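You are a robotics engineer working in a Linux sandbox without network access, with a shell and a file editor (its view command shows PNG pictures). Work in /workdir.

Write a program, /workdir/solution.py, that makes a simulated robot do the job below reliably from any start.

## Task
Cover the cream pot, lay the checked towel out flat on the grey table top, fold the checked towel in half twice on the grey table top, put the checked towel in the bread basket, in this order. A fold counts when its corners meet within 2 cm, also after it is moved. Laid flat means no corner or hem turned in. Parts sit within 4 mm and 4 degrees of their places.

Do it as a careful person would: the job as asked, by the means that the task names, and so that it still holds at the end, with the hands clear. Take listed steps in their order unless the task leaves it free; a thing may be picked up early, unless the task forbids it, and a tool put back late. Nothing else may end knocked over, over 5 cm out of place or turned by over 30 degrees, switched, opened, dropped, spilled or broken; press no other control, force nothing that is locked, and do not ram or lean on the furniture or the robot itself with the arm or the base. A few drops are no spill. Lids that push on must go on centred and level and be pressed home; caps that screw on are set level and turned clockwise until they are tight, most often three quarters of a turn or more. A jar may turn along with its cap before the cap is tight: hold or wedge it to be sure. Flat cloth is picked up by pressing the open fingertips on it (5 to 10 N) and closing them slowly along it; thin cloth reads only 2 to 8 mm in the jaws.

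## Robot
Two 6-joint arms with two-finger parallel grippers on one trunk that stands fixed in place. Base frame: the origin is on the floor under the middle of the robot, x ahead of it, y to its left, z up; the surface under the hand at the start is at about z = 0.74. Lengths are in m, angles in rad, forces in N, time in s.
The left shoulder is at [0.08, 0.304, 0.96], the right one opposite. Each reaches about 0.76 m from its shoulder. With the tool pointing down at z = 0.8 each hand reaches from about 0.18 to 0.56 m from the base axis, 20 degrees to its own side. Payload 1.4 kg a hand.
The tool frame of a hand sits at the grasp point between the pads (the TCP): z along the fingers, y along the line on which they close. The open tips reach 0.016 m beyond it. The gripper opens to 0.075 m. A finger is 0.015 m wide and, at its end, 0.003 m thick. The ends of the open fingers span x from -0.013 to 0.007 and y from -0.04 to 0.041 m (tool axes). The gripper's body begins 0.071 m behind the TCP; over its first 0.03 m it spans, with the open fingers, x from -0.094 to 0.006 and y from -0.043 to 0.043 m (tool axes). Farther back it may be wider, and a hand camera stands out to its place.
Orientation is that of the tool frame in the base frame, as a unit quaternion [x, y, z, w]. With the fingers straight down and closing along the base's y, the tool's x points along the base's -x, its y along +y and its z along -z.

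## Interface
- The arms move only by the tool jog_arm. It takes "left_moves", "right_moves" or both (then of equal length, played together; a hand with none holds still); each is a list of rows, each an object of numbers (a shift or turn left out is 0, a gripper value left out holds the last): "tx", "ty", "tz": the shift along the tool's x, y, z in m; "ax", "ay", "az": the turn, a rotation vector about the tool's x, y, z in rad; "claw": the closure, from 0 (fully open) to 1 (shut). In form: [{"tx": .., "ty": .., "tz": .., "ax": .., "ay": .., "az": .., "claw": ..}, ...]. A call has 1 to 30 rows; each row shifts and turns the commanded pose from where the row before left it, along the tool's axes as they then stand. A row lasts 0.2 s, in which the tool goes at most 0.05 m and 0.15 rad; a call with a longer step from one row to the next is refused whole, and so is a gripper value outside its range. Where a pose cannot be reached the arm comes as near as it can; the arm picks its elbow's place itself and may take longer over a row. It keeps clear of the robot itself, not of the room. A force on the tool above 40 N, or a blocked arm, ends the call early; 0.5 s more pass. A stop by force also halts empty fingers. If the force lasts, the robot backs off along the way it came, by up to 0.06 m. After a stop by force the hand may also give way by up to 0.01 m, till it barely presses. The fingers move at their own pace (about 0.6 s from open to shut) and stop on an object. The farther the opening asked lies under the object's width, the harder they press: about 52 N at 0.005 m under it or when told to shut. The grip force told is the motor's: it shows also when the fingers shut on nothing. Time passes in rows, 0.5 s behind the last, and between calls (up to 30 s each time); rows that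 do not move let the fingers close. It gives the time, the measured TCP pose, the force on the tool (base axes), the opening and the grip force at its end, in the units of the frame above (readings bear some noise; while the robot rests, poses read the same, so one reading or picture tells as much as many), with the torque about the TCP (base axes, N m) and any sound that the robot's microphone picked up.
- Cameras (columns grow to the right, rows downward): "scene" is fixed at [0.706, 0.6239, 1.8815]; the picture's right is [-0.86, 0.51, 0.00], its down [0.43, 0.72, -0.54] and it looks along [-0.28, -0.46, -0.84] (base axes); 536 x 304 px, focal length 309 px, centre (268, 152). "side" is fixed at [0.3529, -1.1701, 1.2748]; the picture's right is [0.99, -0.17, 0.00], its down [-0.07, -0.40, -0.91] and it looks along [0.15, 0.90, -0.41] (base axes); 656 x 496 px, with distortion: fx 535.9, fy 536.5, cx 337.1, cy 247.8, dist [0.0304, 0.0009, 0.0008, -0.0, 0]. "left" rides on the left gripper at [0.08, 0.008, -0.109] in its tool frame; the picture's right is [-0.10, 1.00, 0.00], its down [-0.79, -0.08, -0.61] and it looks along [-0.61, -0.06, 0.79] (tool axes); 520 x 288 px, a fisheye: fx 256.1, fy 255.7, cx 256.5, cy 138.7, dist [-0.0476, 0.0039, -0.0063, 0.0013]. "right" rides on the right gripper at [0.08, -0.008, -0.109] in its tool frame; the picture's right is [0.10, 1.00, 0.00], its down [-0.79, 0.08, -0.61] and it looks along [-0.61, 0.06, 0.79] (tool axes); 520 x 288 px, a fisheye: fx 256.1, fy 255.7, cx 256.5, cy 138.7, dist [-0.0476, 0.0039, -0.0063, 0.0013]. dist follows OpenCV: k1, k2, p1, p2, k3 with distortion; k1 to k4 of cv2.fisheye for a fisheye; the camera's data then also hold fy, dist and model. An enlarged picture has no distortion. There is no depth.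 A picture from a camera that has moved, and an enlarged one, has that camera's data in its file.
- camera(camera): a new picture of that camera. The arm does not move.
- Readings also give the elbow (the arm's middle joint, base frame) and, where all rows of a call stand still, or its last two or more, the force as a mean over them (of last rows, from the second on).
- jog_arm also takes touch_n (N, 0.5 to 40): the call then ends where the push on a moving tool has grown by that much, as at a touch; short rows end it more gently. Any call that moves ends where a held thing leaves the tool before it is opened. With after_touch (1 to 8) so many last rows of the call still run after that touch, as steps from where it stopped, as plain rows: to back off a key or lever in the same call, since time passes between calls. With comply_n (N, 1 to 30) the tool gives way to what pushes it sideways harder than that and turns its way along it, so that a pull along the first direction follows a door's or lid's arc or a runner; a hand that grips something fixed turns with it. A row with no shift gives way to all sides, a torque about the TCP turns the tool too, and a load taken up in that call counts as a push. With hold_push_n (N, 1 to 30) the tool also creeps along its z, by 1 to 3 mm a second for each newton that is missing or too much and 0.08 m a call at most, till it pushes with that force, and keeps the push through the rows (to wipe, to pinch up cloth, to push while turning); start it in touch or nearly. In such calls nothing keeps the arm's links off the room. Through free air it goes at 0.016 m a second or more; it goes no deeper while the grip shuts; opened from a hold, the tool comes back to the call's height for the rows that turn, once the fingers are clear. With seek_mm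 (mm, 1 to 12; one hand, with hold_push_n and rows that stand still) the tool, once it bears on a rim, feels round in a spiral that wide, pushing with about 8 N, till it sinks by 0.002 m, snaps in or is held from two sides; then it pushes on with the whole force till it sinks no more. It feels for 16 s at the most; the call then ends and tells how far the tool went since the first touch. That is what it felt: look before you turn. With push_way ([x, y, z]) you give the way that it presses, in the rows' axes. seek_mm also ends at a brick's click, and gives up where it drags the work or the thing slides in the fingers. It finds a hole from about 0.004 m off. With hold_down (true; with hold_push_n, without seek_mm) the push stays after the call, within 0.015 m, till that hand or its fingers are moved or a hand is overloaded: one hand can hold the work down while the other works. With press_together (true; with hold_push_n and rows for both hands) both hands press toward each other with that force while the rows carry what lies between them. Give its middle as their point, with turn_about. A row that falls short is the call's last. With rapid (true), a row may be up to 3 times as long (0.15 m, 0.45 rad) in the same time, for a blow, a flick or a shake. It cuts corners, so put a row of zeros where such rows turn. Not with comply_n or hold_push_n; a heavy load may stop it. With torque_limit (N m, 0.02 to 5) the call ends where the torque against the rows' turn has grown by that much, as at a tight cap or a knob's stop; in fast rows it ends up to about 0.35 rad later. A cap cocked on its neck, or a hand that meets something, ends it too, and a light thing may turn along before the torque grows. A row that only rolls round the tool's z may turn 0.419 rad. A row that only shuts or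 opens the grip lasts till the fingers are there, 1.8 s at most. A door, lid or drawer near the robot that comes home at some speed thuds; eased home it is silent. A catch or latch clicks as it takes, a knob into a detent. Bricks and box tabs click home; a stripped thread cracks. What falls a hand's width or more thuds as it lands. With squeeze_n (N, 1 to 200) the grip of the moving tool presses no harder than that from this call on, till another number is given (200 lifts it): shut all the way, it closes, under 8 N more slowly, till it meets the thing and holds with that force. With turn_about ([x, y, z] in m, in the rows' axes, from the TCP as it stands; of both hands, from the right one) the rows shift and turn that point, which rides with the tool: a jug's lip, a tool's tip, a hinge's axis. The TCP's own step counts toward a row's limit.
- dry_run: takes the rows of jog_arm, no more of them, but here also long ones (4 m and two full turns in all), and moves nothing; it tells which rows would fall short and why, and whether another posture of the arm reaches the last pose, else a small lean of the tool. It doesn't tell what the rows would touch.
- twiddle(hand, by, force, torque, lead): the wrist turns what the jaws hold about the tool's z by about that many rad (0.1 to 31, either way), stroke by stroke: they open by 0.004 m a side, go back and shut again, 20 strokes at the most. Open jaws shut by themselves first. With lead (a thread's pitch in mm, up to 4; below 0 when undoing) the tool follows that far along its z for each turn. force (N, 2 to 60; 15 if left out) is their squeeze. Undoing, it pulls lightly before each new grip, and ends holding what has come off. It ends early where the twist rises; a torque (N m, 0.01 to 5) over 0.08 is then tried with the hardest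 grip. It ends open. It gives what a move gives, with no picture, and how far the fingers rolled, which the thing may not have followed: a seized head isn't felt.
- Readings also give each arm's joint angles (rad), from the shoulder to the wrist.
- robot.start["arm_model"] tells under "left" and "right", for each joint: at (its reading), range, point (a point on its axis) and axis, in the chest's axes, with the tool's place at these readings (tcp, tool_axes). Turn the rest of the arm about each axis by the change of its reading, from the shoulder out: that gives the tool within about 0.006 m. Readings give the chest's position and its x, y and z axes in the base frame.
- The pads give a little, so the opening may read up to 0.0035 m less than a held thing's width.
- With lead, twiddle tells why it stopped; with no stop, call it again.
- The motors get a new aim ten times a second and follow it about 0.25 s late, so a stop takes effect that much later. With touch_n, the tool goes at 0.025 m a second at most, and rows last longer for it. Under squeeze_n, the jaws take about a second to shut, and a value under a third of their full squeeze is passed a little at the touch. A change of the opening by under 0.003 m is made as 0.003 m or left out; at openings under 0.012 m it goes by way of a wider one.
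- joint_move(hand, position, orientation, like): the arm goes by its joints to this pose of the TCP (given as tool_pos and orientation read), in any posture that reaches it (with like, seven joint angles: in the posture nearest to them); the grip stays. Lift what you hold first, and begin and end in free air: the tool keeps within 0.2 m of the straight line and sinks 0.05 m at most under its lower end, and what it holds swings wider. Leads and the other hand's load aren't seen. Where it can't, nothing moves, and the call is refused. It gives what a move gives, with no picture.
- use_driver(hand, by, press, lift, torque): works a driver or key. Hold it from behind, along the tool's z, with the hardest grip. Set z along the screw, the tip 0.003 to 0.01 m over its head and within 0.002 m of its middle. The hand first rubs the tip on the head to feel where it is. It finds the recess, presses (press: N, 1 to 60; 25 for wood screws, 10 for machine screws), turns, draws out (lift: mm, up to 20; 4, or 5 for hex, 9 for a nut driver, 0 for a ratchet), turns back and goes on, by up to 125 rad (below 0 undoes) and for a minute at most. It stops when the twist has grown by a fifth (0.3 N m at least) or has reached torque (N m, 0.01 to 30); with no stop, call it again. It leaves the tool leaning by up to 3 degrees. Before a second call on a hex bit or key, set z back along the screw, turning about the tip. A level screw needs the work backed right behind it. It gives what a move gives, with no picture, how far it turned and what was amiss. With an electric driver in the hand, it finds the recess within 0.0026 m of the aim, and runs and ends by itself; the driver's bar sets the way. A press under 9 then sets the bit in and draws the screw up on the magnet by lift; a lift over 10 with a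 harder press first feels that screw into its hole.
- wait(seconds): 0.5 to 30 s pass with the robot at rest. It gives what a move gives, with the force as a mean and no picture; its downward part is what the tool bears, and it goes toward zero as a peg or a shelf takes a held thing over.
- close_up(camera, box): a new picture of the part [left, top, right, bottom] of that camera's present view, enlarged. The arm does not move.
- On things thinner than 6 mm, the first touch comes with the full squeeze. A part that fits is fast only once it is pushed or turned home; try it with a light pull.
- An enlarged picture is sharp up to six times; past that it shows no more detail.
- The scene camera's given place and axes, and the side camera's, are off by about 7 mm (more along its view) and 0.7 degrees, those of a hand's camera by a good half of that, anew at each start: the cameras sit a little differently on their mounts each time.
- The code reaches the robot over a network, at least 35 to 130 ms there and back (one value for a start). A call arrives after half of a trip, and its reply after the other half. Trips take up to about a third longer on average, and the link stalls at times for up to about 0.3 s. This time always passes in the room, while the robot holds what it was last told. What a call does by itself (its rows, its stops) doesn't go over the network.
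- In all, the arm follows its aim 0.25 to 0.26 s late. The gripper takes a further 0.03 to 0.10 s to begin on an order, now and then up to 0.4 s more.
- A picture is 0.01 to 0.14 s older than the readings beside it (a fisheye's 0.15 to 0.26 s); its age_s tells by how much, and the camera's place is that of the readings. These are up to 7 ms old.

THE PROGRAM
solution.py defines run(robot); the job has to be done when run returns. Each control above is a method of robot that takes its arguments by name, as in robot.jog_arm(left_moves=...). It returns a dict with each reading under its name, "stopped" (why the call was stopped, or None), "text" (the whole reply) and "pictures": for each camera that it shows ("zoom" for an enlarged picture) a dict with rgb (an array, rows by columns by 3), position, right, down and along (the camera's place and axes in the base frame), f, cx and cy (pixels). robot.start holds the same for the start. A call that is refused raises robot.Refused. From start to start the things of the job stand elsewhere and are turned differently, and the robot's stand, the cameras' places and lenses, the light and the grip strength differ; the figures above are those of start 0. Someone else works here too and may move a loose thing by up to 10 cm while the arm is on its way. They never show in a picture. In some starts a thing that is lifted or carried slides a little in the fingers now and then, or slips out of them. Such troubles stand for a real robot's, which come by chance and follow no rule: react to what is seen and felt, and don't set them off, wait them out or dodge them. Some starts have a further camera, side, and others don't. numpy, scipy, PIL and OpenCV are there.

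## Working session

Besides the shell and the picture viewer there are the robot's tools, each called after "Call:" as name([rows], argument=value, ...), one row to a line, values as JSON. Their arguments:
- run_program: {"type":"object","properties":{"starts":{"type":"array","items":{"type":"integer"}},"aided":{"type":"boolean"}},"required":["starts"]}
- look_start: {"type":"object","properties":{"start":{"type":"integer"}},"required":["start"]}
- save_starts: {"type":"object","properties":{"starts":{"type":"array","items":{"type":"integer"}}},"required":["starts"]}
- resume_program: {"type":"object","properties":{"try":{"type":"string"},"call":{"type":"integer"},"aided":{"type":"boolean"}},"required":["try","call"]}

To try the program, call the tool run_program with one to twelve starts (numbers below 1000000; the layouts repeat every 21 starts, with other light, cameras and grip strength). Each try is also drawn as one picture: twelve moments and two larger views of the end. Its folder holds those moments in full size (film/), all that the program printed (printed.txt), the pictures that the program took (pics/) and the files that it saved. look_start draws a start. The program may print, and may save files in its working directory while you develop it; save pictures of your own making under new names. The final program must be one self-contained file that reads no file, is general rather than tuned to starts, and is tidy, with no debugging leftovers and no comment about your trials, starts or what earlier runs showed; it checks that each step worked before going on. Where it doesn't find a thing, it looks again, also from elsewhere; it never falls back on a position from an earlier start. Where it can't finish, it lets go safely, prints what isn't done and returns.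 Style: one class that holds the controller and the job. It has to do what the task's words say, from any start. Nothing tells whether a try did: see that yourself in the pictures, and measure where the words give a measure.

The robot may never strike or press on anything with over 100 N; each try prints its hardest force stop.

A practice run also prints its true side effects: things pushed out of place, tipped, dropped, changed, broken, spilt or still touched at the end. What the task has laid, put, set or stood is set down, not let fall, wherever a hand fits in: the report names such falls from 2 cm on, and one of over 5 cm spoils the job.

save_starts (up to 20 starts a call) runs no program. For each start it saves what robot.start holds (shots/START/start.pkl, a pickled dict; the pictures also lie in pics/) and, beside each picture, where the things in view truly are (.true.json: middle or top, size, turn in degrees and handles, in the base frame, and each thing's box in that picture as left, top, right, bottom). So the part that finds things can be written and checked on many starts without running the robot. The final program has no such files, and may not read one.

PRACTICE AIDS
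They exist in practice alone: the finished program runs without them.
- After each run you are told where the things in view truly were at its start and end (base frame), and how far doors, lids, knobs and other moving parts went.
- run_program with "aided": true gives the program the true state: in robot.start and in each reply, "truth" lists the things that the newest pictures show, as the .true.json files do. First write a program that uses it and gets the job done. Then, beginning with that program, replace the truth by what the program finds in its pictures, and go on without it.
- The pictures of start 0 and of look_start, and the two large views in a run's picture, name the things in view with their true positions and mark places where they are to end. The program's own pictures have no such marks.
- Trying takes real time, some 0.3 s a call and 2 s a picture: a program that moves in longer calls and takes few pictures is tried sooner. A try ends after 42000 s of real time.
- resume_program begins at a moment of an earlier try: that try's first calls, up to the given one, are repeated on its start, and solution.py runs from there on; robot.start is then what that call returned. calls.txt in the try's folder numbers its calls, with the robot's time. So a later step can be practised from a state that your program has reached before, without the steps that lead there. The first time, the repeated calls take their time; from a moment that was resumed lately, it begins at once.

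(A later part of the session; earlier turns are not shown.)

```bash
cd /workdir && cat src/35_lid.py src/50_fold.py
```

```text
    # ------------------------------------------------------------------ covering the pot

    def inspect_pot(self, hand):
        """Look at the pot and its lid from three sides and measure their poses. Tells whether both were found."""
        views, middle = [], (self.pot + self.lid)[:3] / 2
        for swing in (-0.6, 0.6, 0):
            self.regard(hand, middle, 0.13, swing)
            views.append(self.look_at(hand, middle, 0.07 + norm(self.pot[:2] - self.lid[:2]) * 0.6))
        pot, lid = self.blue_things(views)
        if lid is None:
            return False
        if lid[2] < POT_RIM:
            (pot, pot_fits), (lid, lid_fits) = self.fit_round(views, POT, pot, 0.001), self.fit_round(views, LID, lid, 0.2)
        else:
            pot = self.pot if norm(self.pot[:2] - pot[:2]) < 0.04 else pot
            (lid, lid_fits), pot_fits = self.fit_round(views, LID_ON_POT, pot, 0.2), 1
        self.note("inspected", pot, lid, round(pot_fits, 2), round(lid_fits, 2))
        if min(pot_fits, lid_fits) > 0.6 and abs(pot[2] - POT_RIM) < 0.012 and norm(lid[3:]) < 0.5:
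            self.pot, self.lid = pot, lid
            return True
        return False

    def covered(self):
        return norm(self.lid[:2] - self.pot[:2]) < 0.013 and abs(self.lid[2] - self.pot[2]) < 0.007 and norm(self.lid[3:]) < 0.07

    def knob_place(self, hand, lid, lean, back=0.0):
        """The place at which the pads close on the knob, with the fingers leaning by so much against the lid's axis."""
        heading = bearing(lid[:2] - SHOULDER[hand][:2])
        place = np.r_[lid[:3] + turn([*lid[3:], 0]) @ (KNOB * UP), heading, lean - lid[3:] @ across(way(heading)), lid[3:] @ way(heading)]
        place[:3] += axes_at(place) @ [0.004, 0, 0.01 - back]
        return place

    def take_lid(self, hand):
        """Grip the lid by its knob and lift it. Returns the fingers' lean against it and its place in the tool's axes."""
        for _ in range(3):
            demands = ((self.lid, 4), (self.pot + [0, 0, 0.02, 0, 0], 2))
            lean = min(np.arange(0.2, 1.01, 0.025), key=lambda lean: lean + sum(
                weight * (self.orientation(hand, self.knob_place(hand, pose, lean - 0.025), 0) is None) for pose, weight in demands))
            place = self.knob_place(hand, self.lid, lean, 0.04)
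            self.move({hand: [shifted(place, rise=0.03), place]}, pace=0.03, claw=0.3)
            self.settle([hand])
            lid, fits = self.fit_round([self.look_at(hand, self.lid, 0.08)], LID if self.lid[2] < POT_RIM - 0.015 else LID_ON_POT, self.lid, 0.02)
            self.note("lid near", lid, round(fits, 2), round(lean, 2))
            moved, self.lid = norm(lid[:3] - self.lid[:3]), lid
            if fits < 0.7 or moved > 0.03:
                raise RuntimeError("the lid is not where it was")
            if moved < 0.008:
                break
        self.move({hand: [self.knob_place(hand, self.lid, lean)]}, pace=0.012)
        self.settle([hand], 0.0015)
        self.grip([hand], 0)
        self.note("lid grip", self.opening(hand), self.fingertips(hand) - self.place[hand][:3])
        position, axes = self.pose(hand)
        self.lift([hand], 0.03, pace=0.015)
        if not 0.016 < self.opening(hand) < 0.025:
            raise RuntimeError("the jaws do not hold the knob")
        return lean, (self.lid[:3] - position) @ axes * [1, 0, 1]

    def set_lid(self, hand, lean, held, bias):
        """Measure the lid in the jaws, hold it over the pot, measure the pot under it and ease it down."""
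        def place_for(point):
            place = np.r_[point, bearing(point - SHOULDER[hand]), lean, 0]
            axes = self.orientation(hand, place)
            place[:3] += (axes_at(place) if axes is None else axes) @ (FINGERTIP - held)
            return place

        def held_pose():
            position, axes = self.pose(hand)
            return np.r_[position + axes @ held, 0, 0]

        aside = across(unit(self.pot[:2] - SHOULDER[hand][:2]))
        place = place_for(self.pot[:3] + np.r_[np.copysign(0.095, aside @ (self.lid - self.pot)[:2]) * aside, 0.03])
        self.move({hand: [shifted(self.place[hand], rise=max(place[2] - self.place[hand][2], 0)), place]}, pace=0.03, rest=2)
        lid, fits = self.fit_round([self.look_at(hand, held_pose(), 0.06)], LID_IN_HAND, held_pose(), 0.02)
        self.note("lid held", lid, round(fits, 2), (lid - held_pose())[:3] @ self.pose(hand)[1])
        if fits < 0.5 or self.opening(hand) < 0.01:
            raise RuntimeError("the lid has slipped")
        held = held + (lid - held_pose())[:3] @ self.pose(hand)[1]
        for _ in range(3):
            seat = place_for(self.pot[:3] + np.r_[bias, 0])
            self.move({hand: [shifted(seat, rise=0.035), shifted(seat, rise=0.024)]}, pace=0.02)
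            self.settle([hand], 0.001, 2)
            pot, fits = self.fit_round([self.look_at(hand, self.pot, 0.065)], POT, self.pot, 0.001, 0.001, round_body(LID, held_pose()))
            self.note("pot near", pot, round(fits, 2), (pot - self.pot)[:3] * 1000)
            if fits < 0.5:
                raise RuntimeError("the pot is not where it was")
            moved, self.pot = norm(pot - self.pot), pot
            if moved < 0.005:
                break
        seat = place_for(self.pot[:3] + np.r_[bias, 0])
        for rise in (0.02, 0.016, 0.012, 0.009, 0.006, 0.003, 0, -0.003):
            self.place[hand] = shifted(seat, rise=rise)
            self.settle([hand], 0, 1)
            self.note("lid down", (self.fingertips(hand) - seat[:3]) * 1000)
            if rise < 0.005 and self.fingertips(hand)[2] > self.place[hand][2] + 0.0045:
                break
        self.lid = self.pot.copy()

    def cover_pot(self):
        bias, home = np.zeros(2), None
        for _ in range(8):
            hand = min(HANDS, key=lambda hand: norm(self.lid[:3] - SHOULDER[hand]))
            self.park(OTHER[hand])
            if not self.inspect_pot(hand):
                self.search_pot(hand)
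                continue
            if self.covered():
                return self.park(hand)
            if self.lid[2] > POT_RIM - 0.015:
                # A lid that catches on the rim has to go toward its low side.
                bias = bias / 2 - 0.002 * unit(across(self.lid[3:]))
            else:
                home = self.lid
            try:
                self.set_lid(hand, *self.take_lid(hand), bias)
            except RuntimeError as setback:
                self.note("TROUBLE lid", setback)
                if self.holds(hand):
                    self.lid = self.lid if home is None else home
                    self.move({hand: [shifted(self.knob_place(hand, self.lid, self.place[hand][4]), rise=rise) for rise in (0.08, 0.002)]}, pace=0.02)
            self.take_stock(hand)
            self.grip([hand], 0.05)
            back = -0.04 * axes_at(self.place[hand])[:, 2]
            self.move({hand: [shifted(self.place[hand], back[:2], back[2] + 0.005)]}, pace=0.02)
        raise RuntimeError("the lid does not sit on the pot")

    def search_pot(self, hand):
        """Look for the pot and its lid from higher up and all round where they were."""
        views = [self.look("scene")]
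        for swing in (-0.7, 0, 0.7):
            self.regard(hand, self.pot[:3], 0.2, swing)
            views.append(self.look(hand))
        pot, lid = self.blue_things(views)
        if lid is not None:
            self.pot, self.lid = pot, lid

    # ------------------------------------------------------------------ folding the towel and putting it away

    def frame_of(self, towel):
        """The middle of the rectangle round the towel, and the steps from there to its far and its left side."""
        box = self.rectangle_of(towel)[0]
        ahead, aside = sorted((box[1:3] - box[:2]) / 2, key=lambda step: -abs(unit(step) @ way(self.table_turn)))
        return box.mean(0), ahead * np.sign(ahead @ way(self.table_turn)), aside * np.sign(aside @ across(way(self.table_turn)))

    def trail_course(self, end, heading, travel, length, floor, slant):
        """The places by which cloth that hangs by a length is trailed out, with the fingers slanting back at last."""
        tilt = -slant * unit(travel) @ np.c_[way(heading), across(way(heading))]
        slide = max(1 - 0.8 * length / norm(travel), 0.25)
        return [place_at(end - back * travel, floor + height, heading, *(share * tilt))
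                for back, height, share in ((1, length + 0.04, 0), (1, length + 0.015, 0), (1 - slide, length - 0.03, 0.3), (0.12, 0.045, 0.9), (0, 0.022, 1))]

    def trail(self, courses, gap=0.035):
        """Lift the cloth clear of the table, trail it out along its course and let it go."""
        self.move({hand: [np.r_[self.place[hand][:2], course[0][2], self.place[hand][3:]]] for hand, course in courses.items()}, pace=0.03)
        self.note("shot2", "lifted")
        self.move({hand: course[:1] for hand, course in courses.items()}, pace=0.03, rest=4)
        self.check_hold(courses)
        self.note("shot2", "hangs")
        self.move({hand: course[1:] for hand, course in courses.items()}, pace=0.02, rest=1)
        self.check_hold(courses)
        self.note("shot2", "down")
        self.let_go(courses, gap)

    def fold_lengthwise(self, towel, press, slant):
        """Pinch up the middle of both short hems and trail the two halves out, one on the other."""
        middle, ahead, aside = self.frame_of(towel)
        places = {}
        for hand in HANDS:
            hem = towel.points[(towel.points - middle) @ unit(aside) * SIDE[hand] > norm(aside) - 0.05]
            level = np.percentile((hem - middle) @ unit(ahead), [3, 97]).mean()
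            edge = ((hem[abs((hem - middle) @ unit(ahead) - level) < 0.02] - middle) @ unit(aside) * SIDE[hand]).max()
            places[hand] = self.grasp_place(hand, middle + level * unit(ahead) + (edge - 0.015) * SIDE[hand] * unit(aside), aside, 0.15)
        if not self.pinch(places, press=press, rise=0.025):
            raise RuntimeError("the jaws do not catch the short hems")
        self.note("shot2", "ridge")
        apart = norm(self.fingertips("left") - self.fingertips("right"))
        end = max(-0.26, self.on_table(np.array([0.29, 0.0]))[0])
        centre = np.clip(self.on_table(np.array([0.4, 0.0]))[1], self.basket_edge + 0.29, 0.33)
        self.trail({hand: self.trail_course(self.spot(end, centre + apart / 2 * SIDE[hand]), self.table_turn + np.pi / 2 * np.sign(self.place[hand][3] - self.table_turn),
                                            (end + 0.03) * way(self.table_turn), TOWEL_SHORT / 2 - RIDGE, 0, slant) for hand in HANDS})
        return centre

    def fold_across(self, towel, depths, press, slant):
        """Pinch up the middle of the strip and trail both its ends out to the left. Returns where the creases cross."""
        middle, ahead, aside = self.frame_of(towel)
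        crease = middle + unit(ahead) * ((towel.points[abs((towel.points - middle) @ unit(aside)) < 0.03] - middle) @ unit(ahead)).min()
        hand = "right" if middle[1] < 0.01 else "left"
        self.park(OTHER[hand])
        for depth in depths:
            if not self.pinch({hand: self.grasp_place(hand, crease + depth * unit(ahead), ahead, 0.15)}, press=press, rise=0.03):
                raise RuntimeError("the jaws do not catch the strip")
            self.note("shot2", "ridge")
            if depth != depths[-1]:
                self.grip([hand], 0.05)
        length = np.hypot(TOWEL_LONG / 2, TOWEL_SHORT - 4 * depth if depth > 0.04 else TOWEL_SHORT / 2) - RIDGE
        length = min(length, 0.25)
        aside = max(self.basket_edge + 0.09, self.on_table(np.array([0.4, -0.08 if hand == "left" else -0.15]))[1])
        end = self.spot(max(-0.18, self.on_table(np.array([0.33, 0.0]))[0]), aside)
        self.trail({hand: self.trail_course(end, self.table_turn, -0.32 * across(way(self.table_turn)), length, 0.002, slant)})
        return end - 0.04 * way(self.table_turn)

    def put_in_basket(self, towel, closed, kind, slant):
        """Carry the folded towel to the basket and trail it out along its floor."""
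        middle, *steps = self.frame_of(towel)
        short, long = (step * np.sign(step @ (closed - middle)) for step in sorted(steps, key=norm))
        edge = middle + kind[0] * long + kind[1] * short
        inward = -unit(kind[0] * unit(long) + kind[1] * unit(short))
        strip = towel.points[abs((towel.points - edge) @ across(inward)) < 0.012]
        edge = edge + inward * ((strip - edge) @ inward).min()
        self.park("left")
        if all(kind):
            caught = self.pinch({"right": self.grasp_place("right", edge + 0.028 * inward, inward)}, 0.07)
        else:
            caught = self.pinch({"right": self.grasp_place("right", edge + 0.03 * inward, across(inward), 0.35)}, draw=0.0375 * inward)
        if not caught:
            raise RuntimeError("the jaws do not catch the folded towel")
        held, heading = self.place["right"][:2] - middle, self.place["right"][3]
        length = norm(edge - middle) + norm(held)
        courses = []
        for spin in wrap(self.basket[2] + np.array([0, np.pi]) - bearing(long)):
            offset = (turn(spin * UP) @ np.r_[held, 0])[:2]
            if abs(heading + spin - bearing(self.basket[:2] - SHOULDER["right"][:2])) < 2.3:
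                courses.append(self.trail_course(self.basket[:2] + offset + 0.012 * unit(offset), heading + spin, (length + 0.04) * unit(offset), length, 0.008, slant))
        course = min(courses, key=lambda course: max(self.tilt_needed("right", place) for place in course))
        course[0][2] += 0.04
        self.trail({"right": course})
        self.park("right")
```

```bash
cd /workdir && cat src/devtail.py tmp/base.py tmp/e5.py dev.py build.sh tmp/p4.py tmp/z.py tmp/sub.py; ls runs | tail -30
```

```text
# ======== development harness
import pickle, sys, time, traceback
np.set_printoptions(precision=3, suppress=True, linewidth=200)
class Logged:
    def __init__(s, robot):
        s._r = robot; s.start = robot.start; s.Refused = robot.Refused; s.log = [('start', {}, robot.start)]; s.th = {}; s.t0 = time.time(); s.t = 0
        s.note(robot.start)
    def note(s, r):
        for t in r.get('truth', []): s.th[t['name']] = t
        s.t = r.get('time_s', s.t)
    def __getattr__(s, n):
        def f(**k):
            try: r = getattr(s._r, n)(**k)
            except s.Refused as e:
                s.say('REFUSED', n, list(k), str(e)[:200])
                if 'push_way' not in k: raise RuntimeError('refused')
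                k.pop('push_way')
                try: r = getattr(s._r, n)(**k)
                except s.Refused: k.pop('hold_push_n'); r = getattr(s._r, n)(**k)
            s.log.append((n, k, r)); s.note(r)
            odd = [q + ': ' + str(v)[:150] for q, v in r.items() if 'reach' in q or q == 'stopped' and v or 'sound' in q or 'heard' in q]
            if odd: s.say('!!', *odd)
            return r
        return f
    def say(s, *a): print('[%d %.0fs %.0fr]' % (len(s.log) - 1, s.t, time.time() - s.t0), *a, flush=True)
    def towel(s, tag=''):
        t = s.th.get('checked towel')
        if t: s.say(tag, 'towel', np.array(t['own_corners']).tolist(), t['lies_open'], t['top_z']); return np.array(t['own_corners'])
def dev_zoom(J, cam, P, rad):
    if cam not in J.robot.start.get('pictures', {}): v = J.look(cam)
    else: v = J.view_of(cam, J.robot.start['pictures'][cam])
    H, W = v['rgb'].shape[:2]; u = project(v, P); d = rad * v['f'] / norm(np.array(P) - v['position']); u = np.clip(u, 5, [W - 5, H - 5])
    return J.look(cam, [int(max(0, u[0] - d)), int(max(0, u[1] - d)), int(min(W, u[0] + d)), int(min(H, u[1] + d))])
def packed(log):
    pack = lambda p: {**p, 'rgb': cv2.imencode('.jpg', p['rgb'][..., ::-1], [cv2.IMWRITE_JPEG_QUALITY, 96, cv2.IMWRITE_JPEG_SAMPLING_FACTOR, cv2.IMWRITE_JPEG_SAMPLING_FACTOR_444])[1].tobytes()}
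    return [(n, k, {**r, 'pictures': {c: pack(p) for c, p in r.get('pictures', {}).items()}}) for n, k, r in log]
def run(robot):
    out = sys.stdout; sys.stdout = open('out.txt', 'w'); R = Logged(robot)
    try: experiment(R)
    except Exception: traceback.print_exc(file=sys.stdout); print(traceback.format_exc()[-80:], file=out)
    finally: R.say('end'); sys.stdout.close(); sys.stdout = out; pickle.dump(packed(R.log), open('log.pkl', 'wb'))
LAYOUTS={0: [0.564, 0.436, 0.345, -0.363], 1: [0.595, 0.196, 0.45, -0.518], 2: [0.734, 0.29, 0.483, -0.496], 3: [0.275, 0.726, 0.716, 0.027], 4: [0.647, 0.035, 0.401, -0.687], 5: [0.607, 0.198, 0.441, -0.519], 6: [0.656, 0.304, 0.441, -0.395], 7: [0.681, 0.192, 0.45, -0.525], 8: [0.641, 0.042, 0.395, -0.688], 9: [0.695, 0.303, 0.41, -0.423], 10: [0.6, 0.283, 0.445, -0.453], 11: [0.622, 0.21, 0.439, -0.56], 12: [0.605, 0.341, 0.373, -0.436], 13: [0.579, 0.261, 0.391, -0.447], 14: [0.693, 0.396, 0.41, -0.324], 15: [0.497, 0.336, 0.304, -0.402], 16: [0.645, 0.432, 0.44, -0.322], 17: [0.695, 0.179, 0.441, -0.586], 18: [0.593, 0.278, 0.345, -0.514], 19: [0.643, 0.276, 0.379, -0.512], 20: [0.655, 0.297, 0.413, -0.448]}
def layout(R):
    k=np.array(R.th['sour cream lid']['centre'][:2]+R.th['basket']['top'][:2]); return min(LAYOUTS,key=lambda s:norm(k-LAYOUTS[s]))
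def setup(R):
    J=TowelJob(R)
    def note(*a):
        R.say(*a); th=R.th
        if a[0]=='table' and 'grey table top' in th: T=th['grey table top']; R.say('  ERR',(a[1]-np.r_[T['top'][:2],np.radians(T['yaw']+90)])*[1000,1000,57.3])
        if a[0]=='basket' and 'basket' in th: T=th['basket']; R.say('  ERR',(a[1]-np.r_[T['top'][:2],np.radians(T['yaw']+90)])*[1000,1000,57.3])
        if a[0] in('inspected','lid held') and 'sour cream lid' in th: R.say('  TRUE',th['sour cream pot']['centre'],th['sour cream lid']['centre'],th['sour cream lid']['tilt'])
        if a[0] in('hanging','laid','TROUBLE','shot','shot2'):
            P=at_height(J.spot(-0.17,J.centre),0.8) if a[0]!='shot2' else np.mean(fresh(J,R),0)
            dev_zoom(J,'side' if a[0] in('shot2','hanging') and 'side' in R.start['pictures'] else 'scene',P,0.4 if a[0]!='shot2' else 0.27); R.towel()
        if a[0]=='setting':
            for h in a[1:]: R.say(h,J.fingertips(h))
    J.note=note
    return J
def gaps(R,tag,pairs):
    C=R.towel(); R.say('GAP',tag,[((C[a]-C[b])*1000).round().tolist() for a,b in pairs])
def fresh(J,R):
    if not any(t['name']=='checked towel' for t in R.log[-1][2].get('truth',[])): J.look('scene')
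    return np.array(R.th['checked towel']['own_corners'])
ORDER=[0,1,2,4,5,6,7,9,12,14,15,16]
def flatten(J,R,limit):
    towel=J.overlook()
    for round_ in range(8):
        if R.t>limit: break
        try:
            hems=J.long_hems(towel) if towel.area>0.55 else []
            R.say('ROUND',round_,round(towel.area,2),[(round(h.score,2),h.far) for h in hems])
            if hems and hems[0].score>0.3: J.take_hem(hems[0]); J.spread(J.stretch(),hems[0].far)
            else: J.spread(J.open_up(towel),True)
            towel=J.overlook(); J.note('laid')
            if J.is_flat(towel) or R.th['checked towel']['lies_open']>=0.96: R.say('FLAT'); break
        except RuntimeError as e:
            J.note('TROUBLE',e)
            try: J.recover()
            except RuntimeError as e: R.say('RECOVER',e); J.grip(HANDS,0.07); [J.park(h) for h in HANDS]
            towel=J.overlook()
    return towel
def experiment(R):
    s=layout(R); k=ORDER.index(s) if s in ORDER else s
    press=(7,10)[k%2]; slant=(0,.6)[k//2%2]; depths=((.015,),(.045,),(.08,),(.015,.08))[k%4 if k<4 else (k+k//4)%4]; kind=((-1,-1),(1,1),(1,0),(0,-1))[k//3]
    R.say('layout',s,press,slant,depths,kind)
    J=setup(R); J.survey()
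    try: J.cover_pot(); R.say('COVERED')
    except RuntimeError as e: R.say('NOT COVERED',e); J.lid=J.pot.copy(); J.grip(HANDS,0.07); [J.park(h) for h in HANDS]
    towel=flatten(J,R,R.t+330)
    if towel.area<0.85: return
    centre=J.fold_lengthwise(towel,press,slant); towel=J.overlook(aside=centre); J.note('shot'); gaps(R,1,((0,3),(1,2)))
    closed=J.fold_across(towel,depths,press,slant); towel=J.overlook(aside=J.on_table(closed)[1]+0.1); J.note('shot'); gaps(R,2,((0,3),(1,2),(0,1),(2,3)))
    J.put_in_basket(towel,closed,kind,slant); dev_zoom(J,'scene',at_height(J.basket,0.75),0.22); gaps(R,3,((0,3),(1,2),(0,1),(2,3)))
"""offline helpers"""
import glob,pickle,json,sys,os,types,numpy as np,cv2
from mont import mont
np.set_printoptions(precision=4,suppress=True,linewidth=200)
def source(): return ''.join(open(f).read() for f in sorted(glob.glob('/workdir/src/[0-9]*.py')))
S=types.ModuleType('S'); open('/workdir/tmp/cur.py','w').write(source()); exec(compile(source(),'/workdir/tmp/cur.py','exec'),S.__dict__)
def log(run):
    L=pickle.load(open(f'/workdir/runs/{run}/log.pkl','rb'))
    for n,k,r in L:
        for p in r.get('pictures',{}).values():
            if isinstance(p['rgb'],bytes): p['rgb']=cv2.imdecode(np.frombuffer(p['rgb'],np.uint8),1)[...,::-1].copy()
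    return L
def job(start): return S.TowelJob(types.SimpleNamespace(start=start,Refused=ValueError))
def truth(s):
    th={}
    for f in glob.glob(f'/workdir/shots/{s%21}/pics/*.true.json')+glob.glob(f'/workdir/shots/{s%21+21}/pics/*.true.json'):
        for t in json.load(open(f))['things']: th[t['name']]=t
    return th
def rect(c,size,yaw,z):
    a=np.radians(yaw); R=np.array([[np.cos(a),-np.sin(a)],[np.sin(a),np.cos(a)]])
    C=np.array([[-1,-1],[1,-1],[1,1],[-1,1],[-1,-1]])*np.array(size[:2])/2@R.T+c[:2]
    P=np.vstack([np.linspace(C[i],C[i+1],40) for i in range(4)]); return np.c_[P,np.full(len(P),z)]
def draw(v,pts=(),k=1,col=(0,0,255),r=1,im=None):
    if im is None: im=cv2.resize(v['rgb'][...,::-1],None,fx=k,fy=k,interpolation=cv2.INTER_CUBIC).copy()
    for P in pts:
        for u in S.project(v,np.reshape(P,(-1,3))):
            if abs(u).max()<1e4: cv2.circle(im,(int((u[0]+.5)*k),int((u[1]+.5)*k)),r,col,-1)
    return im
def outlines(th):
    a=np.linspace(0,6.3,40); c=th['sour cream pot']['centre']; T=th['grey table top']; B=th['basket']; Sb=th['serving board']
    return np.c_[c[0]+.037*np.cos(a),c[1]+.037*np.sin(a),a*0+.803],rect(T['top'],T['size'],T['yaw'],.74),rect(B['top'],[.235,.305],B['yaw']+90,.785),rect(Sb['centre'],Sb['size'],Sb['yaw'],.748)
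def replay(run):
    """job with calibration and all views {call: view}"""
    L=log(run); J=job(L[0][2]); V={}
    for i,(n,k,r) in enumerate(L):
        if 'left_tool_pos' in r: J.state=r
        if n in('camera','close_up'): V[i]=J.view_of(k['camera'],r['pictures'].get('zoom') or r['pictures'][k['camera']])
    f=f'/workdir/runs/{run}/cal.pkl'
    if os.path.exists(f): J.joint_error,J.base_error,J.mount=pickle.load(open(f,'rb'))
    else:
        J.calibrate([v for v in V.values() if v['camera'] in S.HANDS and v.get('model')=='fisheye'][:12 if run<'014' else 16]); pickle.dump((J.joint_error,J.base_error,J.mount),open(f,'wb'))
    for v in V.values():
        if v['camera'] in S.HANDS: J.locate(v)
    return J,V,L
def heat(x,lo,hi): return cv2.applyColorMap(np.clip((np.nan_to_num(x,nan=lo)-lo)/(hi-lo)*255,0,255).astype(np.uint8),cv2.COLORMAP_JET)
def show_towel(t,k=2,pts=(),box=None,dots=()):
    im=np.clip(np.exp(t.colours)*140,0,255).astype(np.uint8)[...,::-1]*t.seen[...,None]
    c=t.points.mean(0); lo,hi=(np.array([c[0]-.23,c[1]-.33]),np.array([c[0]+.23,c[1]+.33])) if box is None else map(np.array,box)
    i0=np.maximum(((lo-S.GRID[0,0])/S.CELL).astype(int),0); i1=((hi-S.GRID[0,0])/S.CELL).astype(int)
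    cut=lambda a:cv2.resize(a[i0[0]:i1[0],i0[1]:i1[1]],None,fx=k,fy=k,interpolation=cv2.INTER_LINEAR)
    im=cut(im.astype(np.uint8)).copy(); m=cut(t.mask.astype(np.uint8)*255)>127; im[m^S.ndimage.binary_erosion(m)]=(0,255,255)
    px=lambda p:tuple((((np.array(p[:2])-S.GRID[0,0])/S.CELL-i0+.5)*k).astype(int)[::-1].tolist())
    for c in t.corners: cv2.circle(im,px(c.tip),4,(0,0,255),1); cv2.line(im,px(c.tip),px(c.tip+c.inward*.025),(0,0,255),2)
    for p in pts: cv2.drawMarker(im,px(p),(0,255,0),cv2.MARKER_TILTED_CROSS,9,2)
    for p in dots: cv2.circle(im,px(p),4,(255,0,255),-1)
    return im[::-1,::-1].copy()
def scene_job(run):
    J,V,L=replay(run); th={}
    for n,k,r in L:
        for t in r.get('truth',[]): th.setdefault(t['name'],t)
    T=th['grey table top']; J.table_middle=np.array(T['top'][:2]); J.table_turn=np.radians(T['yaw']+90)
    if 'sour cream pot' in th: J.pot=np.array(th['sour cream pot']['centre'])
    B=th['basket']; J.basket=np.r_[B['top'][:2],np.radians(B['yaw']+90)]; J.centre=np.clip(-T['top'][1],0.26,0.345)
    return J,V,L
def corners_at(L,i):
    for n,k,r in L[i::-1]:
        for t in r.get('truth',[]):
            if t['name']=='checked towel': return np.array(t['own_corners'])
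    return []
def towel_at(J,V,L,i,**k):
    """map from the hand views that end at or just before call i"""
    j=max(q for q in V if q<=i and V[q]['camera'] in S.HANDS); vs=[V[j]]+([V[j-1]] if j-1 in V and V[j-1]['camera'] in S.HANDS else [])
    t=J.towel_in(vs); return t,corners_at(L,j)
def label(im,s): cv2.putText(im,s,(3,14),0,0.5,(0,255,0),1); return im
#!/bin/bash
cd /workdir; cat src/[0-9]*.py src/devtail.py "$@" > solution.py; python3 -m py_compile solution.py; date
import sys; sys.path.insert(0,'.')
from dev import *
ims=[]; cols=int(sys.argv[2])
for a in sys.argv[3:]:
    s,ii=a.split(':'); J,V,L=scene_job(f'{sys.argv[1]}_start{s}')
    for i in ii.split(','):
        try:
            t,C=towel_at(J,V,L,int(i)); ims.append(label(show_towel(t,pts=C),f'{s}:{i} a={t.area:.2f}'))
        except RuntimeError as e: print(s,i,e)
mont(ims,'tmp/m.png',cols,1560//cols)
"""raw pictures: z.py RUN COLS s:calls (a call means the latest picture at or before it)"""
import sys; sys.path.insert(0,'.')
from dev import *
ims=[]; cols=int(sys.argv[2])
for a in sys.argv[3:]:
    s,ii=a.split(':'); L=log(f'{sys.argv[1]}_start{s}')
    for i in map(int,ii.split(',')):
        j=max(q for q in range(1,i+1) if L[q][0] in('camera','close_up')); P=L[j][2]['pictures']; p=P.get('zoom') or P[L[j][1]['camera']]
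        im=p['rgb'][...,::-1].copy(); ims.append(label(im,f"{s}:{j} {L[j][1]['camera']}"))
os.path.exists('tmp/m.png') and os.remove('tmp/m.png'); mont(ims,'tmp/m.png',cols,1560//cols)
def sub(f,a,b):
    f='/workdir/src/'+f; s=open(f).read(); assert s.count(a)==1,(f,s.count(a),a); open(f,'w').write(s.replace(a,b))
def method(f,name,new):
    """replace a method (with decorators) by new text"""
    import re
    f='/workdir/src/'+f; s=open(f).read()
    m=re.search(r'(    @staticmethod\n)?    def '+name+r'\(.*?\n(?=    def |    @|    # ---|\Z)',s,re.S); assert m,name
    open(f,'w').write(s[:m.start()]+(new.strip('\n')+'\n\n' if new.strip() else '')+s[m.end():])
013_start2
013_start20
013_start4
013_start5
013_start6
013_start7
014_start0
014_start14
014_start15
014_start16
014_start17
014_start19
014_start2
014_start3
014_start4
014_start7
014_start8
014_start9
015_start0
015_start1
015_start12
015_start14
015_start15
015_start16
015_start2
015_start4
015_start5
015_start6
015_start7
015_start9
```

```bash
cd /workdir && cat src/25_things.py; for s in 7 4; do echo "=== $s"; cut -c1-220 runs/015_start$s/out.txt | sed -n '1,200p' | grep -v "lid down\|  TRUE\|  ERR" | awk 'NR>8' | head -90; done
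```

```text
    # ------------------------------------------------------------------ finding the table, the basket, the pot and its lid

    @staticmethod
    def blueness(view):
        logs = np.log(cv2.GaussianBlur(view["rgb"].astype(np.float32), (0, 0), 0.8) + 6)
        return logs[..., 2] - logs[..., 0]

    def blue_in(self, view, margin):
        """The pixels that are bluer than the grey things by a margin."""
        blue = self.blueness(view)
        lit = view["rgb"][..., 2] > 0.42 * np.median(view["rgb"][..., 2][abs(blue - 0.1) < 0.25])
        return lit & (blue > np.median(blue[abs(blue - 0.1) < 0.25]) + margin)

    def mapped(self, view, values, height):
        """A picture's values laid on the map at some height, and where the picture shows the map at all."""
        pixels = project(view, at_height(GRID, height)).astype(np.float32)
        seen = cv2.remap(1 - self.hidden(view), pixels, None, cv2.INTER_NEAREST) > 0
        return cv2.remap(values.astype(np.float32), pixels, None, cv2.INTER_LINEAR, borderMode=cv2.BORDER_REPLICATE), seen

    def find_rectangle(self, views, height, half, belongs, guess, reach):
        """Middle and turn of a rectangle, and how well it shows.

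        belongs tells, from 0 to 1, which points are of it, given their blueness and lightness beside the table's.
        """
        votes, weights = 0, 0.2
        for view in views:
            blue, seen = self.mapped(view, self.blueness(view), height)
            light = self.mapped(view, np.log(view["rgb"].mean(2) + 6), height)[0]
            bare = seen & (norm(GRID - [0.5, 0.05]) < 0.2) & (abs(blue - 0.15) < 0.35)
            if bare.sum() > 500:
                weight = seen * (0.3 / norm(at_height(GRID, height) - view["position"]))
                vote = belongs(blue - np.median(blue[bare]), light - np.median(light[bare]))
                # What stands high enlarges a thing in some views, so a vote against counts more.
                weight *= 2 - 1.5 * vote
                votes, weights = votes + weight * (2 * vote - 1), weights + weight
        sides = np.repeat(1j**np.arange(4), 24)
        outline = sides * (1 + 1j * np.tile(np.linspace(-0.85, 0.85, 24), 4))
        outline = outline.real * half[0] + 1j * outline.imag * half[1]
        best, lever = np.array(guess, float), np.array([1, 1, 1 / max(half)])
        for step in (0.02, 0.005, 0.001):
            blurred = ndimage.gaussian_filter(votes / weights, (0.4 * step + 0.002) / CELL)
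            poses = best + np.array(list(itertools.product(*(np.arange(-far, far + 1e-6, size) for far, size in zip(reach, step * lever)))))
            scores = 0
            for sign in (1, -1):
                points = poses[:, :1] + 1j * poses[:, 1:2] + np.exp(1j * poses[:, 2:]) * (outline - sign * (step + 0.004) * sides)
                scores += sign * on_map(blurred, np.stack([points.real, points.imag], -1)).mean(1) / 2
            best, reach = poses[scores.argmax()], 1.2 * step * lever
        return best, scores.max()

    def find_table(self, views):
        pose, shown = self.find_rectangle(views, TABLE_Z, TABLE_HALF, lambda blue, light: np.exp(-(blue / 0.11)**2 - (light / 0.9)**4), [0.6, 0, 0], [0.2, 0.5, 1])
        self.table_middle, self.table_turn = pose[:2], pose[2]
        self.note("table", pose, round(shown, 2))
        return shown > 0.1

    def find_wooden(self, views, height, half, guess, reach):
        """A wooden rectangle's pose, its corners on the table, and whether it shows."""
        pose, shown = self.find_rectangle(views, height, half, lambda blue, _: np.clip(-2 * blue - 0.3, 0, 1), np.r_[guess, self.table_turn], reach)
        return pose, self.on_table(pose[:2] + (SIGNS * half) @ np.array([way(pose[2]), across(way(pose[2]))])), shown > 0.15

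    def find_basket(self, views):
        pose, corners, shows = self.find_wooden(views, BASKET_TOP, BASKET_HALF, self.spot(-0.05, 0), [0.25, 0.5, 0.8])
        self.note("basket", pose, shows)
        if shows:
            self.basket, self.basket_edge = pose, corners[:, 1].max()
        return shows

    def find_board(self, views):
        pose, corners, shows = self.find_wooden(views, TABLE_Z + 0.006, BOARD_HALF, self.pot[:2], [0.06, 0.1, 0.45])
        self.board_edge = corners[:, 0].min() if shows else self.on_table(self.pot)[0] - 0.05
        self.note("board", pose, self.board_edge, shows)

    def blue_things(self, views):
        """Rough poses of the pot and of its lid, from where all views agree on solid blue or on cream within blue."""
        votes, counts = np.zeros((2, 3) + GRID.shape[:2], np.float32)
        for view in views:
            blue = self.blue_in(view, 0.35)
            solid = blue.astype(np.uint8)
            for contour in cv2.findContours(solid, cv2.RETR_EXTERNAL, cv2.CHAIN_APPROX_SIMPLE)[0]:
                cv2.fillConvexPoly(solid, cv2.convexHull(contour), 1)
            for level, (values, height) in enumerate(((solid, TABLE_Z + 0.017), (solid, POT_RIM - 0.012), (solid & ~blue, POT_RIM - 0.008))):
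                values, seen = self.mapped(view, values, height)
                votes[level] += values * seen
                counts[level] += seen
        low, high, cream = (cv2.filter2D(share**2, -1, disc(radius) / disc(radius).sum())
                            for share, radius in zip(votes / np.maximum(counts, 2), (0.028, 0.028, 0.016)))
        is_open = (cream * low).max() > 0.15
        pot = np.unravel_index((low * high + 3 * is_open * low * cream).argmax(), low.shape)
        lid = np.unravel_index((low * (1 - high) * (norm(GRID - GRID[pot]) > 0.07)).argmax(), low.shape)
        self.note("blue", GRID[pot], GRID[lid], np.array([low[pot], high[pot], (cream * low).max(), low[lid], high[lid]]))
        if high[pot] < 0.15:
            return None, None
        if not is_open:
            return np.r_[GRID[pot], POT_RIM, 0, 0], np.r_[GRID[pot], POT_RIM, 0, 0]
        return np.r_[GRID[pot], POT_RIM, 0, 0], np.r_[GRID[lid], TABLE_Z + 0.013, 0, 0] if low[lid] > 0.3 else None

    def fit_round(self, views, shape, guess, tilting, rising=0.01, cover=None):
        """Fit a round blue thing to its outlines. Returns its pose and the share of the outlines that fits.

        The first ring shows badly, so an outline counts only where another ring is outermost.
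        tilting and rising tell how unsure the guess is; cover holds the points of a thing in front.
        """
        ways = way(np.linspace(0, 2 * np.pi, 48, endpoint=False))
        spread = np.r_[0.02, 0.02, rising, tilting, tilting, [0.002 * (len(views) > 1)] * 3 * len(views)]
        scales = [view["f"] / norm(view["position"] - guess[:3]) for view in views]
        covers = [self.hidden(view) > 0 if cover is None else ndimage.binary_dilation(silhouette(view, cover), iterations=6) for view in views]
        masks = [ndimage.binary_opening(self.blue_in(view, 0.27) & ~covered, iterations=2) for view, covered in zip(views, covers)]

        def bodies(errors):
            return round_body(shape, guess + (errors * spread)[:5]) + (errors * spread)[5:].reshape(-1, 1, 1, 3)

        def misses(errors):
            return np.concatenate([((project(view, body) @ ways).max((0, 1)) - bound)[usable] / scale
                                   for view, body, scale, (bound, usable) in zip(views, bodies(errors), scales, bounds)])

        def cost(errors, margin):
            miss = misses(errors)
            return np.r_[np.sign(miss) * np.sqrt(np.log1p((6 * miss / margin)**2)), errors]

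        errors = np.zeros(len(spread))
        for margin in (0.015, 0.012, 0.008, 0.005, 0.003):
            bounds = []
            for view, mask, covered, body, scale in zip(views, masks, covers, bodies(errors), scales):
                blot = np.argwhere(mask & (ndimage.distance_transform_edt(~silhouette(view, body)) < margin * scale))[:, ::-1]
                if len(blot) < 100:
                    return guess, 0.0
                pixels = project(view, body).reshape(-1, 2)
                outermost = (pixels @ ways).argmax(0)
                in_sight = ndimage.map_coordinates(ndimage.binary_erosion(~covered, iterations=3), pixels[outermost].T[::-1], order=0)
                bounds.append(((blot @ ways).max(0) + 0.5, in_sight & (outermost >= body.shape[1])))
            errors = least_squares(cost, errors, args=(margin,), max_nfev=15).x
        return guess + (errors * spread)[:5], (abs(misses(errors)) < 0.0012).sum() / max(len(misses(errors)), 14 * len(views))

=== 7
[37 53s 176r] lid near [ 0.676  0.2    0.753 -0.003 -0.023] 1.0 0.65
[41 58s 183r] lid grip 0.0211 [-0.     0.001 -0.001]
[44 60s 191r] lid held [0.66  0.183 0.828 0.007 0.024] 1.0 [ 0.001  0.001 -0.001]
[47 63s 199r] pot near [0.628 0.084 0.8   0.    0.   ] 1.0 [-1.52  -2.126 -2.066]
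[63 81s 242r] blue [0.634 0.08 ] [0.702 0.062] [1.    1.    0.015 0.615 0.052]
[63 81s 243r] inspected [0.628 0.084 0.8   0.    0.   ] [ 0.63   0.087  0.803  0.005 -0.03 ] 1 1.0
[64 84s 249r] COVERED
[67 88s 257r] ROUND 0 0.22 []
[75 103s 322r] pinched {'left': 0.0079}
[79 116s 461r] shot tail
[80 116s 465r]  towel [[0.37, 0.28, 0.741], [0.347, 0.367, 0.835], [0.402, 0.319, 0.913], [0.466, 0.071, 0.744]] 0.3 0.913
[82 119s 491r] corner right [0.462 0.072] 0.83
[86 127s 561r] pinched {'right': 0.0}
[88 129s 586r] corner right [0.462 0.072] 0.83
[93 137s 679r] pinched {'right': 0.0016}
[95 145s 766r] !! stopped: stopped in row 8 (right hand): the force on the tool changed by as much as was asked; the commanded pose now lies on the row's line, as far along as t
[95 145s 766r] stretched 0.325 1.5
[96 148s 790r] !! stopped: stopped in row 6 (right hand): the force on the tool changed by as much as was asked; the commanded pose now lies on the row's line, as far along as t
[96 148s 790r] stretched 0.334 2.6
[97 150s 815r] !! stopped: stopped in row 7 (right hand): the force on the tool changed by as much as was asked; the commanded pose now lies on the row's line, as far along as t
[97 150s 815r] stretched 0.344 3.8
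[98 154s 843r] !! stopped: stopped in row 6 (right hand): the force on the tool changed by as much as was asked; the commanded pose now lies on the row's line, as far along as t
[98 154s 843r] stretched 0.35 5.4
[99 156s 868r] hanging
[100 156s 870r]  towel [[0.534, 0.193, 1.01], [0.559, 0.336, 1.152], [0.5, 0.286, 1.225], [0.539, -0.071, 1.184]] 0.17 1.229
[102 162s 933r] setting left
[102 162s 933r] left [0.29  0.277 0.783]
[106 167s 963r] shot walk left
[107 167s 966r]  towel [[0.228, 0.149, 0.612], [0.289, 0.353, 0.752], [0.377, 0.296, 0.763], [0.301, -0.071, 0.801]] 0.29 0.801
[107 167s 966r] choices [(np.float64(1.46), array([0.374, 0.298]), np.float64(0.67))]
[109 172s 993r] corner left [0.376 0.304] 0.75
[115 180s 1035r] pinched {'left': 0.0018}
[117 188s 1077r] !! stopped: stopped in row 9 (right hand): the force on the tool changed by as much as was asked; the commanded pose now lies on the row's line, as far along as t
[117 188s 1077r] stretched 0.461 1.1
[118 190s 1089r] !! stopped: stopped in row 5 (right hand): the force on the tool changed by as much as was asked; the commanded pose now lies on the row's line, as far along as t
[118 190s 1089r] stretched 0.462 1.2
[119 192s 1102r] hanging
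[120 192s 1103r]  towel [[0.311, -0.179, 0.789], [0.272, 0.274, 0.818], [0.268, 0.267, 1.125], [0.271, -0.192, 1.109]] 0.1 1.126
[122 199s 1152r] setting left right
[122 199s 1152r] left [0.546 0.271 0.772]
[122 199s 1152r] right [ 0.544 -0.193  0.77 ]
[127 206s 1176r] laid
[128 206s 1177r]  towel [[0.249, -0.195, 0.741], [0.264, 0.279, 0.743], [0.594, 0.261, 0.741], [0.579, -0.204, 0.745]] 0.98 0.749
[128 206s 1177r] flat? 1.034 [0.35  0.484] [0.012 0.003 0.014 0.015] [-0.342  0.008  0.018 -0.331]
[128 206s 1177r] FLAT
[133 215s 1223r] pinched {'left': 0.0025, 'right': 0.0039}
[133 215s 1223r] shot2 ridge
[134 215s 1225r]  towel [[0.279, -0.197, 0.741], [0.293, 0.273, 0.743], [0.553, 0.269, 0.741], [0.538, -0.206, 0.744]] 0.8 0.786
[135 216s 1236r] shot2 lifted
[136 216s 1237r]  towel [[0.388, -0.2, 0.776], [0.41, 0.269, 0.777], [0.442, 0.271, 0.779], [0.464, -0.191, 0.784]] 0.11 0.941
[137 219s 1255r] shot2 hangs
[138 219s 1256r]  towel [[0.533, -0.233, 0.783], [0.526, 0.23, 0.791], [0.557, 0.238, 0.793], [0.563, -0.225, 0.792]] 0.08 0.956
[139 223s 1288r] shot2 down
[140 223s 1290r]  towel [[0.456, -0.233, 0.742], [0.45, 0.237, 0.741], [0.454, 0.237, 0.743], [0.451, -0.236, 0.746]] 0.46 0.791
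[141 224s 1298r] setting left right
[141 224s 1298r] left [0.316 0.226 0.762]
[141 224s 1298r] right [ 0.318 -0.224  0.765]
[146 229s 1320r] shot
[147 229s 1321r]  towel [[0.456, -0.231, 0.742], [0.447, 0.239, 0.741], [0.451, 0.238, 0.743], [0.454, -0.233, 0.746]] 0.51 0.755
[147 229s 1321r]  towel [[0.456, -0.231, 0.742], [0.447, 0.239, 0.741], [0.451, 0.238, 0.743], [0.454, -0.233, 0.746]] 0.51 0.755
[147 229s 1321r] GAP 1 [[2.0, 2.0, -4.0], [-4.0, 1.0, -2.0]]
[153 245s 1407r] pinched {'right': 0.0066}
[153 245s 1407r] shot2 ridge
[154 245s 1408r]  towel [[0.425, -0.218, 0.742], [0.414, 0.221, 0.741], [0.417, 0.22, 0.742], [0.424, -0.219, 0.746]] 0.45 0.776
[161 259s 1487r] pinched {'right': 0.0034}
[161 259s 1487r] shot2 ridge
[162 259s 1488r]  towel [[0.412, -0.19, 0.742], [0.416, 0.197, 0.741], [0.422, 0.184, 0.743], [0.41, -0.186, 0.745]] 0.39 0.797
[163 261s 1503r] shot2 lifted
[164 261s 1505r]  towel [[0.421, -0.033, 0.783], [0.414, 0.003, 0.78], [0.424, 0.026, 0.792], [0.412, -0.039, 0.793]] 0.06 1.024
[165 264s 1525r] shot2 hangs
[166 264s 1527r]  towel [[0.472, 0.135, 0.804], [0.476, 0.164, 0.803], [0.493, 0.182, 0.825], [0.463, 0.123, 0.812]] 0.07 1.047
[167 269s 1579r] shot2 down
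[168 269s 1580r]  towel [[0.46, 0.042, 0.741], [0.433, 0.055, 0.741], [0.448, 0.048, 0.742], [0.456, 0.012, 0.741]] 0.24 0.806
[168 269s 1580r] setting right
[168 269s 1580r] right [ 0.399 -0.148  0.766]
[173 275s 1605r] shot
[174 275s 1606r]  towel [[0.46, 0.043, 0.741], [0.433, 0.056, 0.741], [0.447, 0.048, 0.742], [0.456, 0.012, 0.741]] 0.26 0.778
[174 275s 1606r]  towel [[0.46, 0.043, 0.741], [0.433, 0.056, 0.741], [0.447, 0.048, 0.742], [0.456, 0.012, 0.741]] 0.26 0.778
[174 275s 1606r] GAP 2 [[4.0, 31.0, 0.0], [-14.0, 8.0, -1.0], [27.0, -13.0, 0.0], [-9.0, 36.0, 1.0]]
[180 289s 1679r] pinched {'right': 0.0042}
[181 290s 1701r] shot2 lifted
[182 290s 1702r]  towel [[0.481, -0.093, 0.799], [0.454, -0.082, 0.786], [0.463, -0.05, 0.806], [0.439, -0.103, 0.799]] 0.06 1.005
[183 295s 1752r] shot2 hangs
[184 295s 1754r]  towel [[0.564, -0.589, 0.823], [0.578, -0.57, 0.808], [0.622, -0.578, 0.83], [0.559, -0.542, 0.814]] 0.07 1.013
[185 299s 1807r] shot2 down
[186 299s 1810r]  towel [[0.564, -0.556, 0.746], [0.557, -0.543, 0.746], [0.578, -0.567, 0.76], [0.52, -0.544, 0.746]] 0.2 0.821
[186 299s 1810r] setting right
[186 299s 1810r] right [ 0.397 -0.512  0.772]
[190 305s 1843r]  towel [[0.564, -0.558, 0.746], [0.56, -0.545, 0.746], [0.58, -0.565, 0.762], [0.52, -0.544, 0.746]] 0.24 0.781
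[190 305s 1843r] GAP 3 [[44.0, -14.0, 0.0], [-20.0, 20.0, -16.0], [4.0, -13.0, 0.0], [60.0, -21.0, 16.0]]
=== 4
[37 53s 181r] lid near [ 0.648  0.037  0.752 -0.01   0.201] 1.0 0.87
[40 57s 189r] lid grip 0.0209 [ 0.    -0.001 -0.001]
[43 60s 199r] lid held [0.633 0.012 0.835 0.    0.012] 1.0 [-0.001  0.    -0.   ]
[47 64s 211r] pot near [ 0.586 -0.07   0.804  0.    -0.   ] 1.0 [ 0.012 -1.253 -1.764]
[64 86s 261r] blue [ 0.582 -0.076] [ 0.646 -0.046] [1.    1.    0.018 0.609 0.091]
[64 86s 262r] inspected [ 0.586 -0.07   0.804  0.    -0.   ] [ 0.581 -0.076  0.804  0.014 -0.021] 1 1.0
[65 89s 267r] COVERED
[68 93s 277r] ROUND 0 0.22 []
[76 108s 345r] pinched {'right': 0.0065}
[80 120s 467r] TROUBLE the towel is not in view
[81 120s 471r]  towel [[0.267, -0.344, 0.803], [0.299, -0.141, 0.743], [0.479, -0.218, 0.741], [0.308, -0.338, 0.846]] 0.22 0.916
[84 126s 537r] setting right
[84 126s 537r] right [ 0.357 -0.223  0.769]
[90 134s 576r] ROUND 1 0.17 []
[98 149s 690r] pinched {'right': 0.0087}
[102 162s 849r] TROUBLE the towel is not in view
[103 162s 853r]  towel [[0.322, -0.337, 0.884], [0.337, -0.329, 0.741], [0.434, -0.369, 0.741], [0.372, -0.331, 0.885]] 0.08 0.928
[106 169s 922r] setting right
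[106 169s 922r] right [ 0.356 -0.224  0.77 ]
[112 177s 956r] ROUND 2 0.19 []
[120 193s 1033r] pinched {'right': 0.0038}
[124 206s 1142r] shot tail
[125 206s 1147r]  towel [[0.356, -0.069, 0.744], [0.273, -0.207, 0.741], [0.364, -0.352, 0.822], [0.319, -0.23, 0.78]] 0.19 0.887
[127 209s 1183r] corner left [ 0.358 -0.076] 0.59
[133 218s 1283r] pinched {'left': 0.0019}
[135 225s 1361r] !! stopped: stopped in row 8 (left hand): the force on the tool changed by as much as was asked; the commanded pose now lies on the row's line, as far along as th
[135 225s 1361r] stretched 0.333 1.7
[136 228s 1380r] !! stopped: stopped in row 5 (left hand): the force on the tool changed by as much as was asked; the commanded pose now lies on the row's line, as far along as th
[136 228s 1380r] stretched 0.334 3.1
[137 230s 1398r] hanging
[138 230s 1400r]  towel [[0.488, 0.087, 1.208], [0.462, -0.303, 1.005], [0.526, -0.256, 1.196], [0.463, -0.2, 1.092]] 0.13 1.244
[140 236s 1446r] setting right
[140 236s 1446r] right [ 0.248 -0.261  0.784]
[144 241s 1476r] shot walk right
[145 241s 1478r]  towel [[0.256, 0.075, 0.812], [0.2, -0.219, 0.68], [0.29, -0.291, 0.741], [0.168, -0.177, 0.697]] 0.23 0.812
[145 241s 1478r] choices [(np.float64(0.3), array([ 0.318, -0.218]), np.float64(-0.28)), (np.float64(0.38), array([ 0.32 , -0.256]), np.float64(-0.5))]
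[147 246s 1499r] corner right [ 0.322 -0.258] -0.28
[152 253s 1537r] pinched {'right': 0.0023}
[154 262s 1601r] !! stopped: stopped in row 12 (left hand): the force on the tool changed by as much as was asked; the commanded pose now lies on the row's line, as far along as t
[154 262s 1601r] stretched 0.48 3.4
[155 265s 1619r] !! stopped: stopped in row 6 (right hand): the force on the tool changed by as much as was asked; the commanded pose now lies on the row's line, as far along as t
[155 265s 1619r] stretched 0.484 5.0
[156 267s 1633r] hanging
[157 267s 1635r]  towel [[0.492, 0.084, 1.095], [0.47, -0.267, 0.794], [0.525, -0.394, 0.977], [0.479, -0.176, 0.944]] 0.14 1.106
[159 272s 1668r] setting right
[159 272s 1668r] right [ 0.251 -0.411  0.786]
[163 281s 1726r] shot walk right
[164 281s 1729r]  towel [[0.261, 0.082, 0.811], [0.424, -0.279, 0.741], [0.273, -0.408, 0.741], [0.289, -0.159, 0.741]] 0.37 0.811
[164 281s 1729r] choices [(np.float64(1.26), array([ 0.42 , -0.284]), np.float64(0.37))]
[166 285s 1754r] corner right [ 0.418 -0.284] 0.38
[171 297s 1863r] pinched {'right': 0.0023}
[173 303s 1930r] !! stopped: stopped in row 7 (left hand): the force on the tool changed by as much as was asked; the commanded pose now lies on the row's line, as far along as th
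[173 303s 1930r] stretched 0.424 2.1
[174 306s 1953r] !! stopped: stopped in row 4 (right hand): the force on the tool changed by as much as was asked; the commanded pose now lies on the row's line, as far along as t
[174 306s 1953r] stretched 0.425 2.9
[175 308s 1971r] hanging
[176 308s 1973r]  towel [[0.27, 0.195, 1.122], [0.266, -0.251, 1.116], [0.259, -0.255, 0.794], [0.309, 0.185, 0.859]] 0.11 1.122
[178 315s 2024r] setting left right
[178 315s 2024r] left [0.498 0.189 0.769]
[178 315s 2024r] right [ 0.496 -0.241  0.769]
[183 322s 2059r] laid
[184 322s 2061r]  towel [[0.525, 0.205, 0.755], [0.546, -0.255, 0.741], [0.216, -0.269, 0.741], [0.311, 0.144, 0.741]] 0.9 0.766
[184 322s 2061r] flat? 0.931 [0.34  0.468] [0.077 0.008 0.011 0.006] [-0.336 -0.32   0.021  0.004]
[184 322s 2061r] ROUND 3 0.93 [(np.float64(0.7), np.True_), (np.float64(0.63), np.False_)]
[186 327s 2074r] corner right [ 0.544 -0.256] 0.76
[192 339s 2156r] pinched {'right': 0.0023}
[195 345s 2199r] corner left [0.538 0.196] 0.39
[201 353s 2256r] pinched {'left': 0.0023}
[203 359s 2300r] !! stopped: stopped in row 7 (left hand): the force on the tool changed by as much as was asked; the commanded pose now lies on the row's line, as far along as th
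[203 359s 2300r] stretched 0.423 2.0
[204 361s 2313r] !! stopped: stopped in row 4 (right hand): the force on the tool changed by as much as was asked; the commanded pose now lies on the row's line, as far along as t
[204 361s 2313r] stretched 0.423 4.6
[205 363s 2327r] hanging
[206 363s 2329r]  towel [[0.293, 0.208, 1.103], [0.277, -0.236, 1.098], [0.248, -0.253, 0.801], [0.31, 0.206, 0.822]] 0.13 1.121
[208 370s 2374r] setting left right
[208 370s 2374r] left [0.497 0.188 0.769]
[208 370s 2374r] right [ 0.495 -0.241  0.769]
[213 377s 2407r] laid
[214 377s 2409r]  towel [[0.535, 0.203, 0.741], [0.518, -0.254, 0.741], [0.185, -0.257, 0.741], [0.293, 0.167, 0.741]] 0.93 0.759
[214 377s 2409r] flat? 0.976 [0.348 0.473] [0.007 0.016 0.006 0.071] [-0.353 -0.005  0.009 -0.339]
[214 377s 2409r] ROUND 4 0.98 [(np.float64(0.79), np.True_), (np.float64(0.76), np.False_)]
[216 383s 2421r] corner left [0.53  0.204] 0.41
[222 392s 2464r] pinched {'left': 0.0019}
[225 397s 2496r] corner right [ 0.522 -0.25 ] 0.62
[230 404s 2556r] pinched {'right': 0.0023}
[232 410s 2604r] !! stopped: stopped in row 7 (right hand): the force on the tool changed by as much as was asked; the commanded pose now lies on the row's line, as far along as t
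[232 410s 2604r] stretched 0.423 2.8
[233 413s 2619r] !! stopped: stopped in row 4 (left hand): the force on the tool changed by as much as was asked; the commanded pose now lies on the row's line, as far along as th
[233 413s 2619r] stretched 0.423 3.3
[234 415s 2632r] hanging
```

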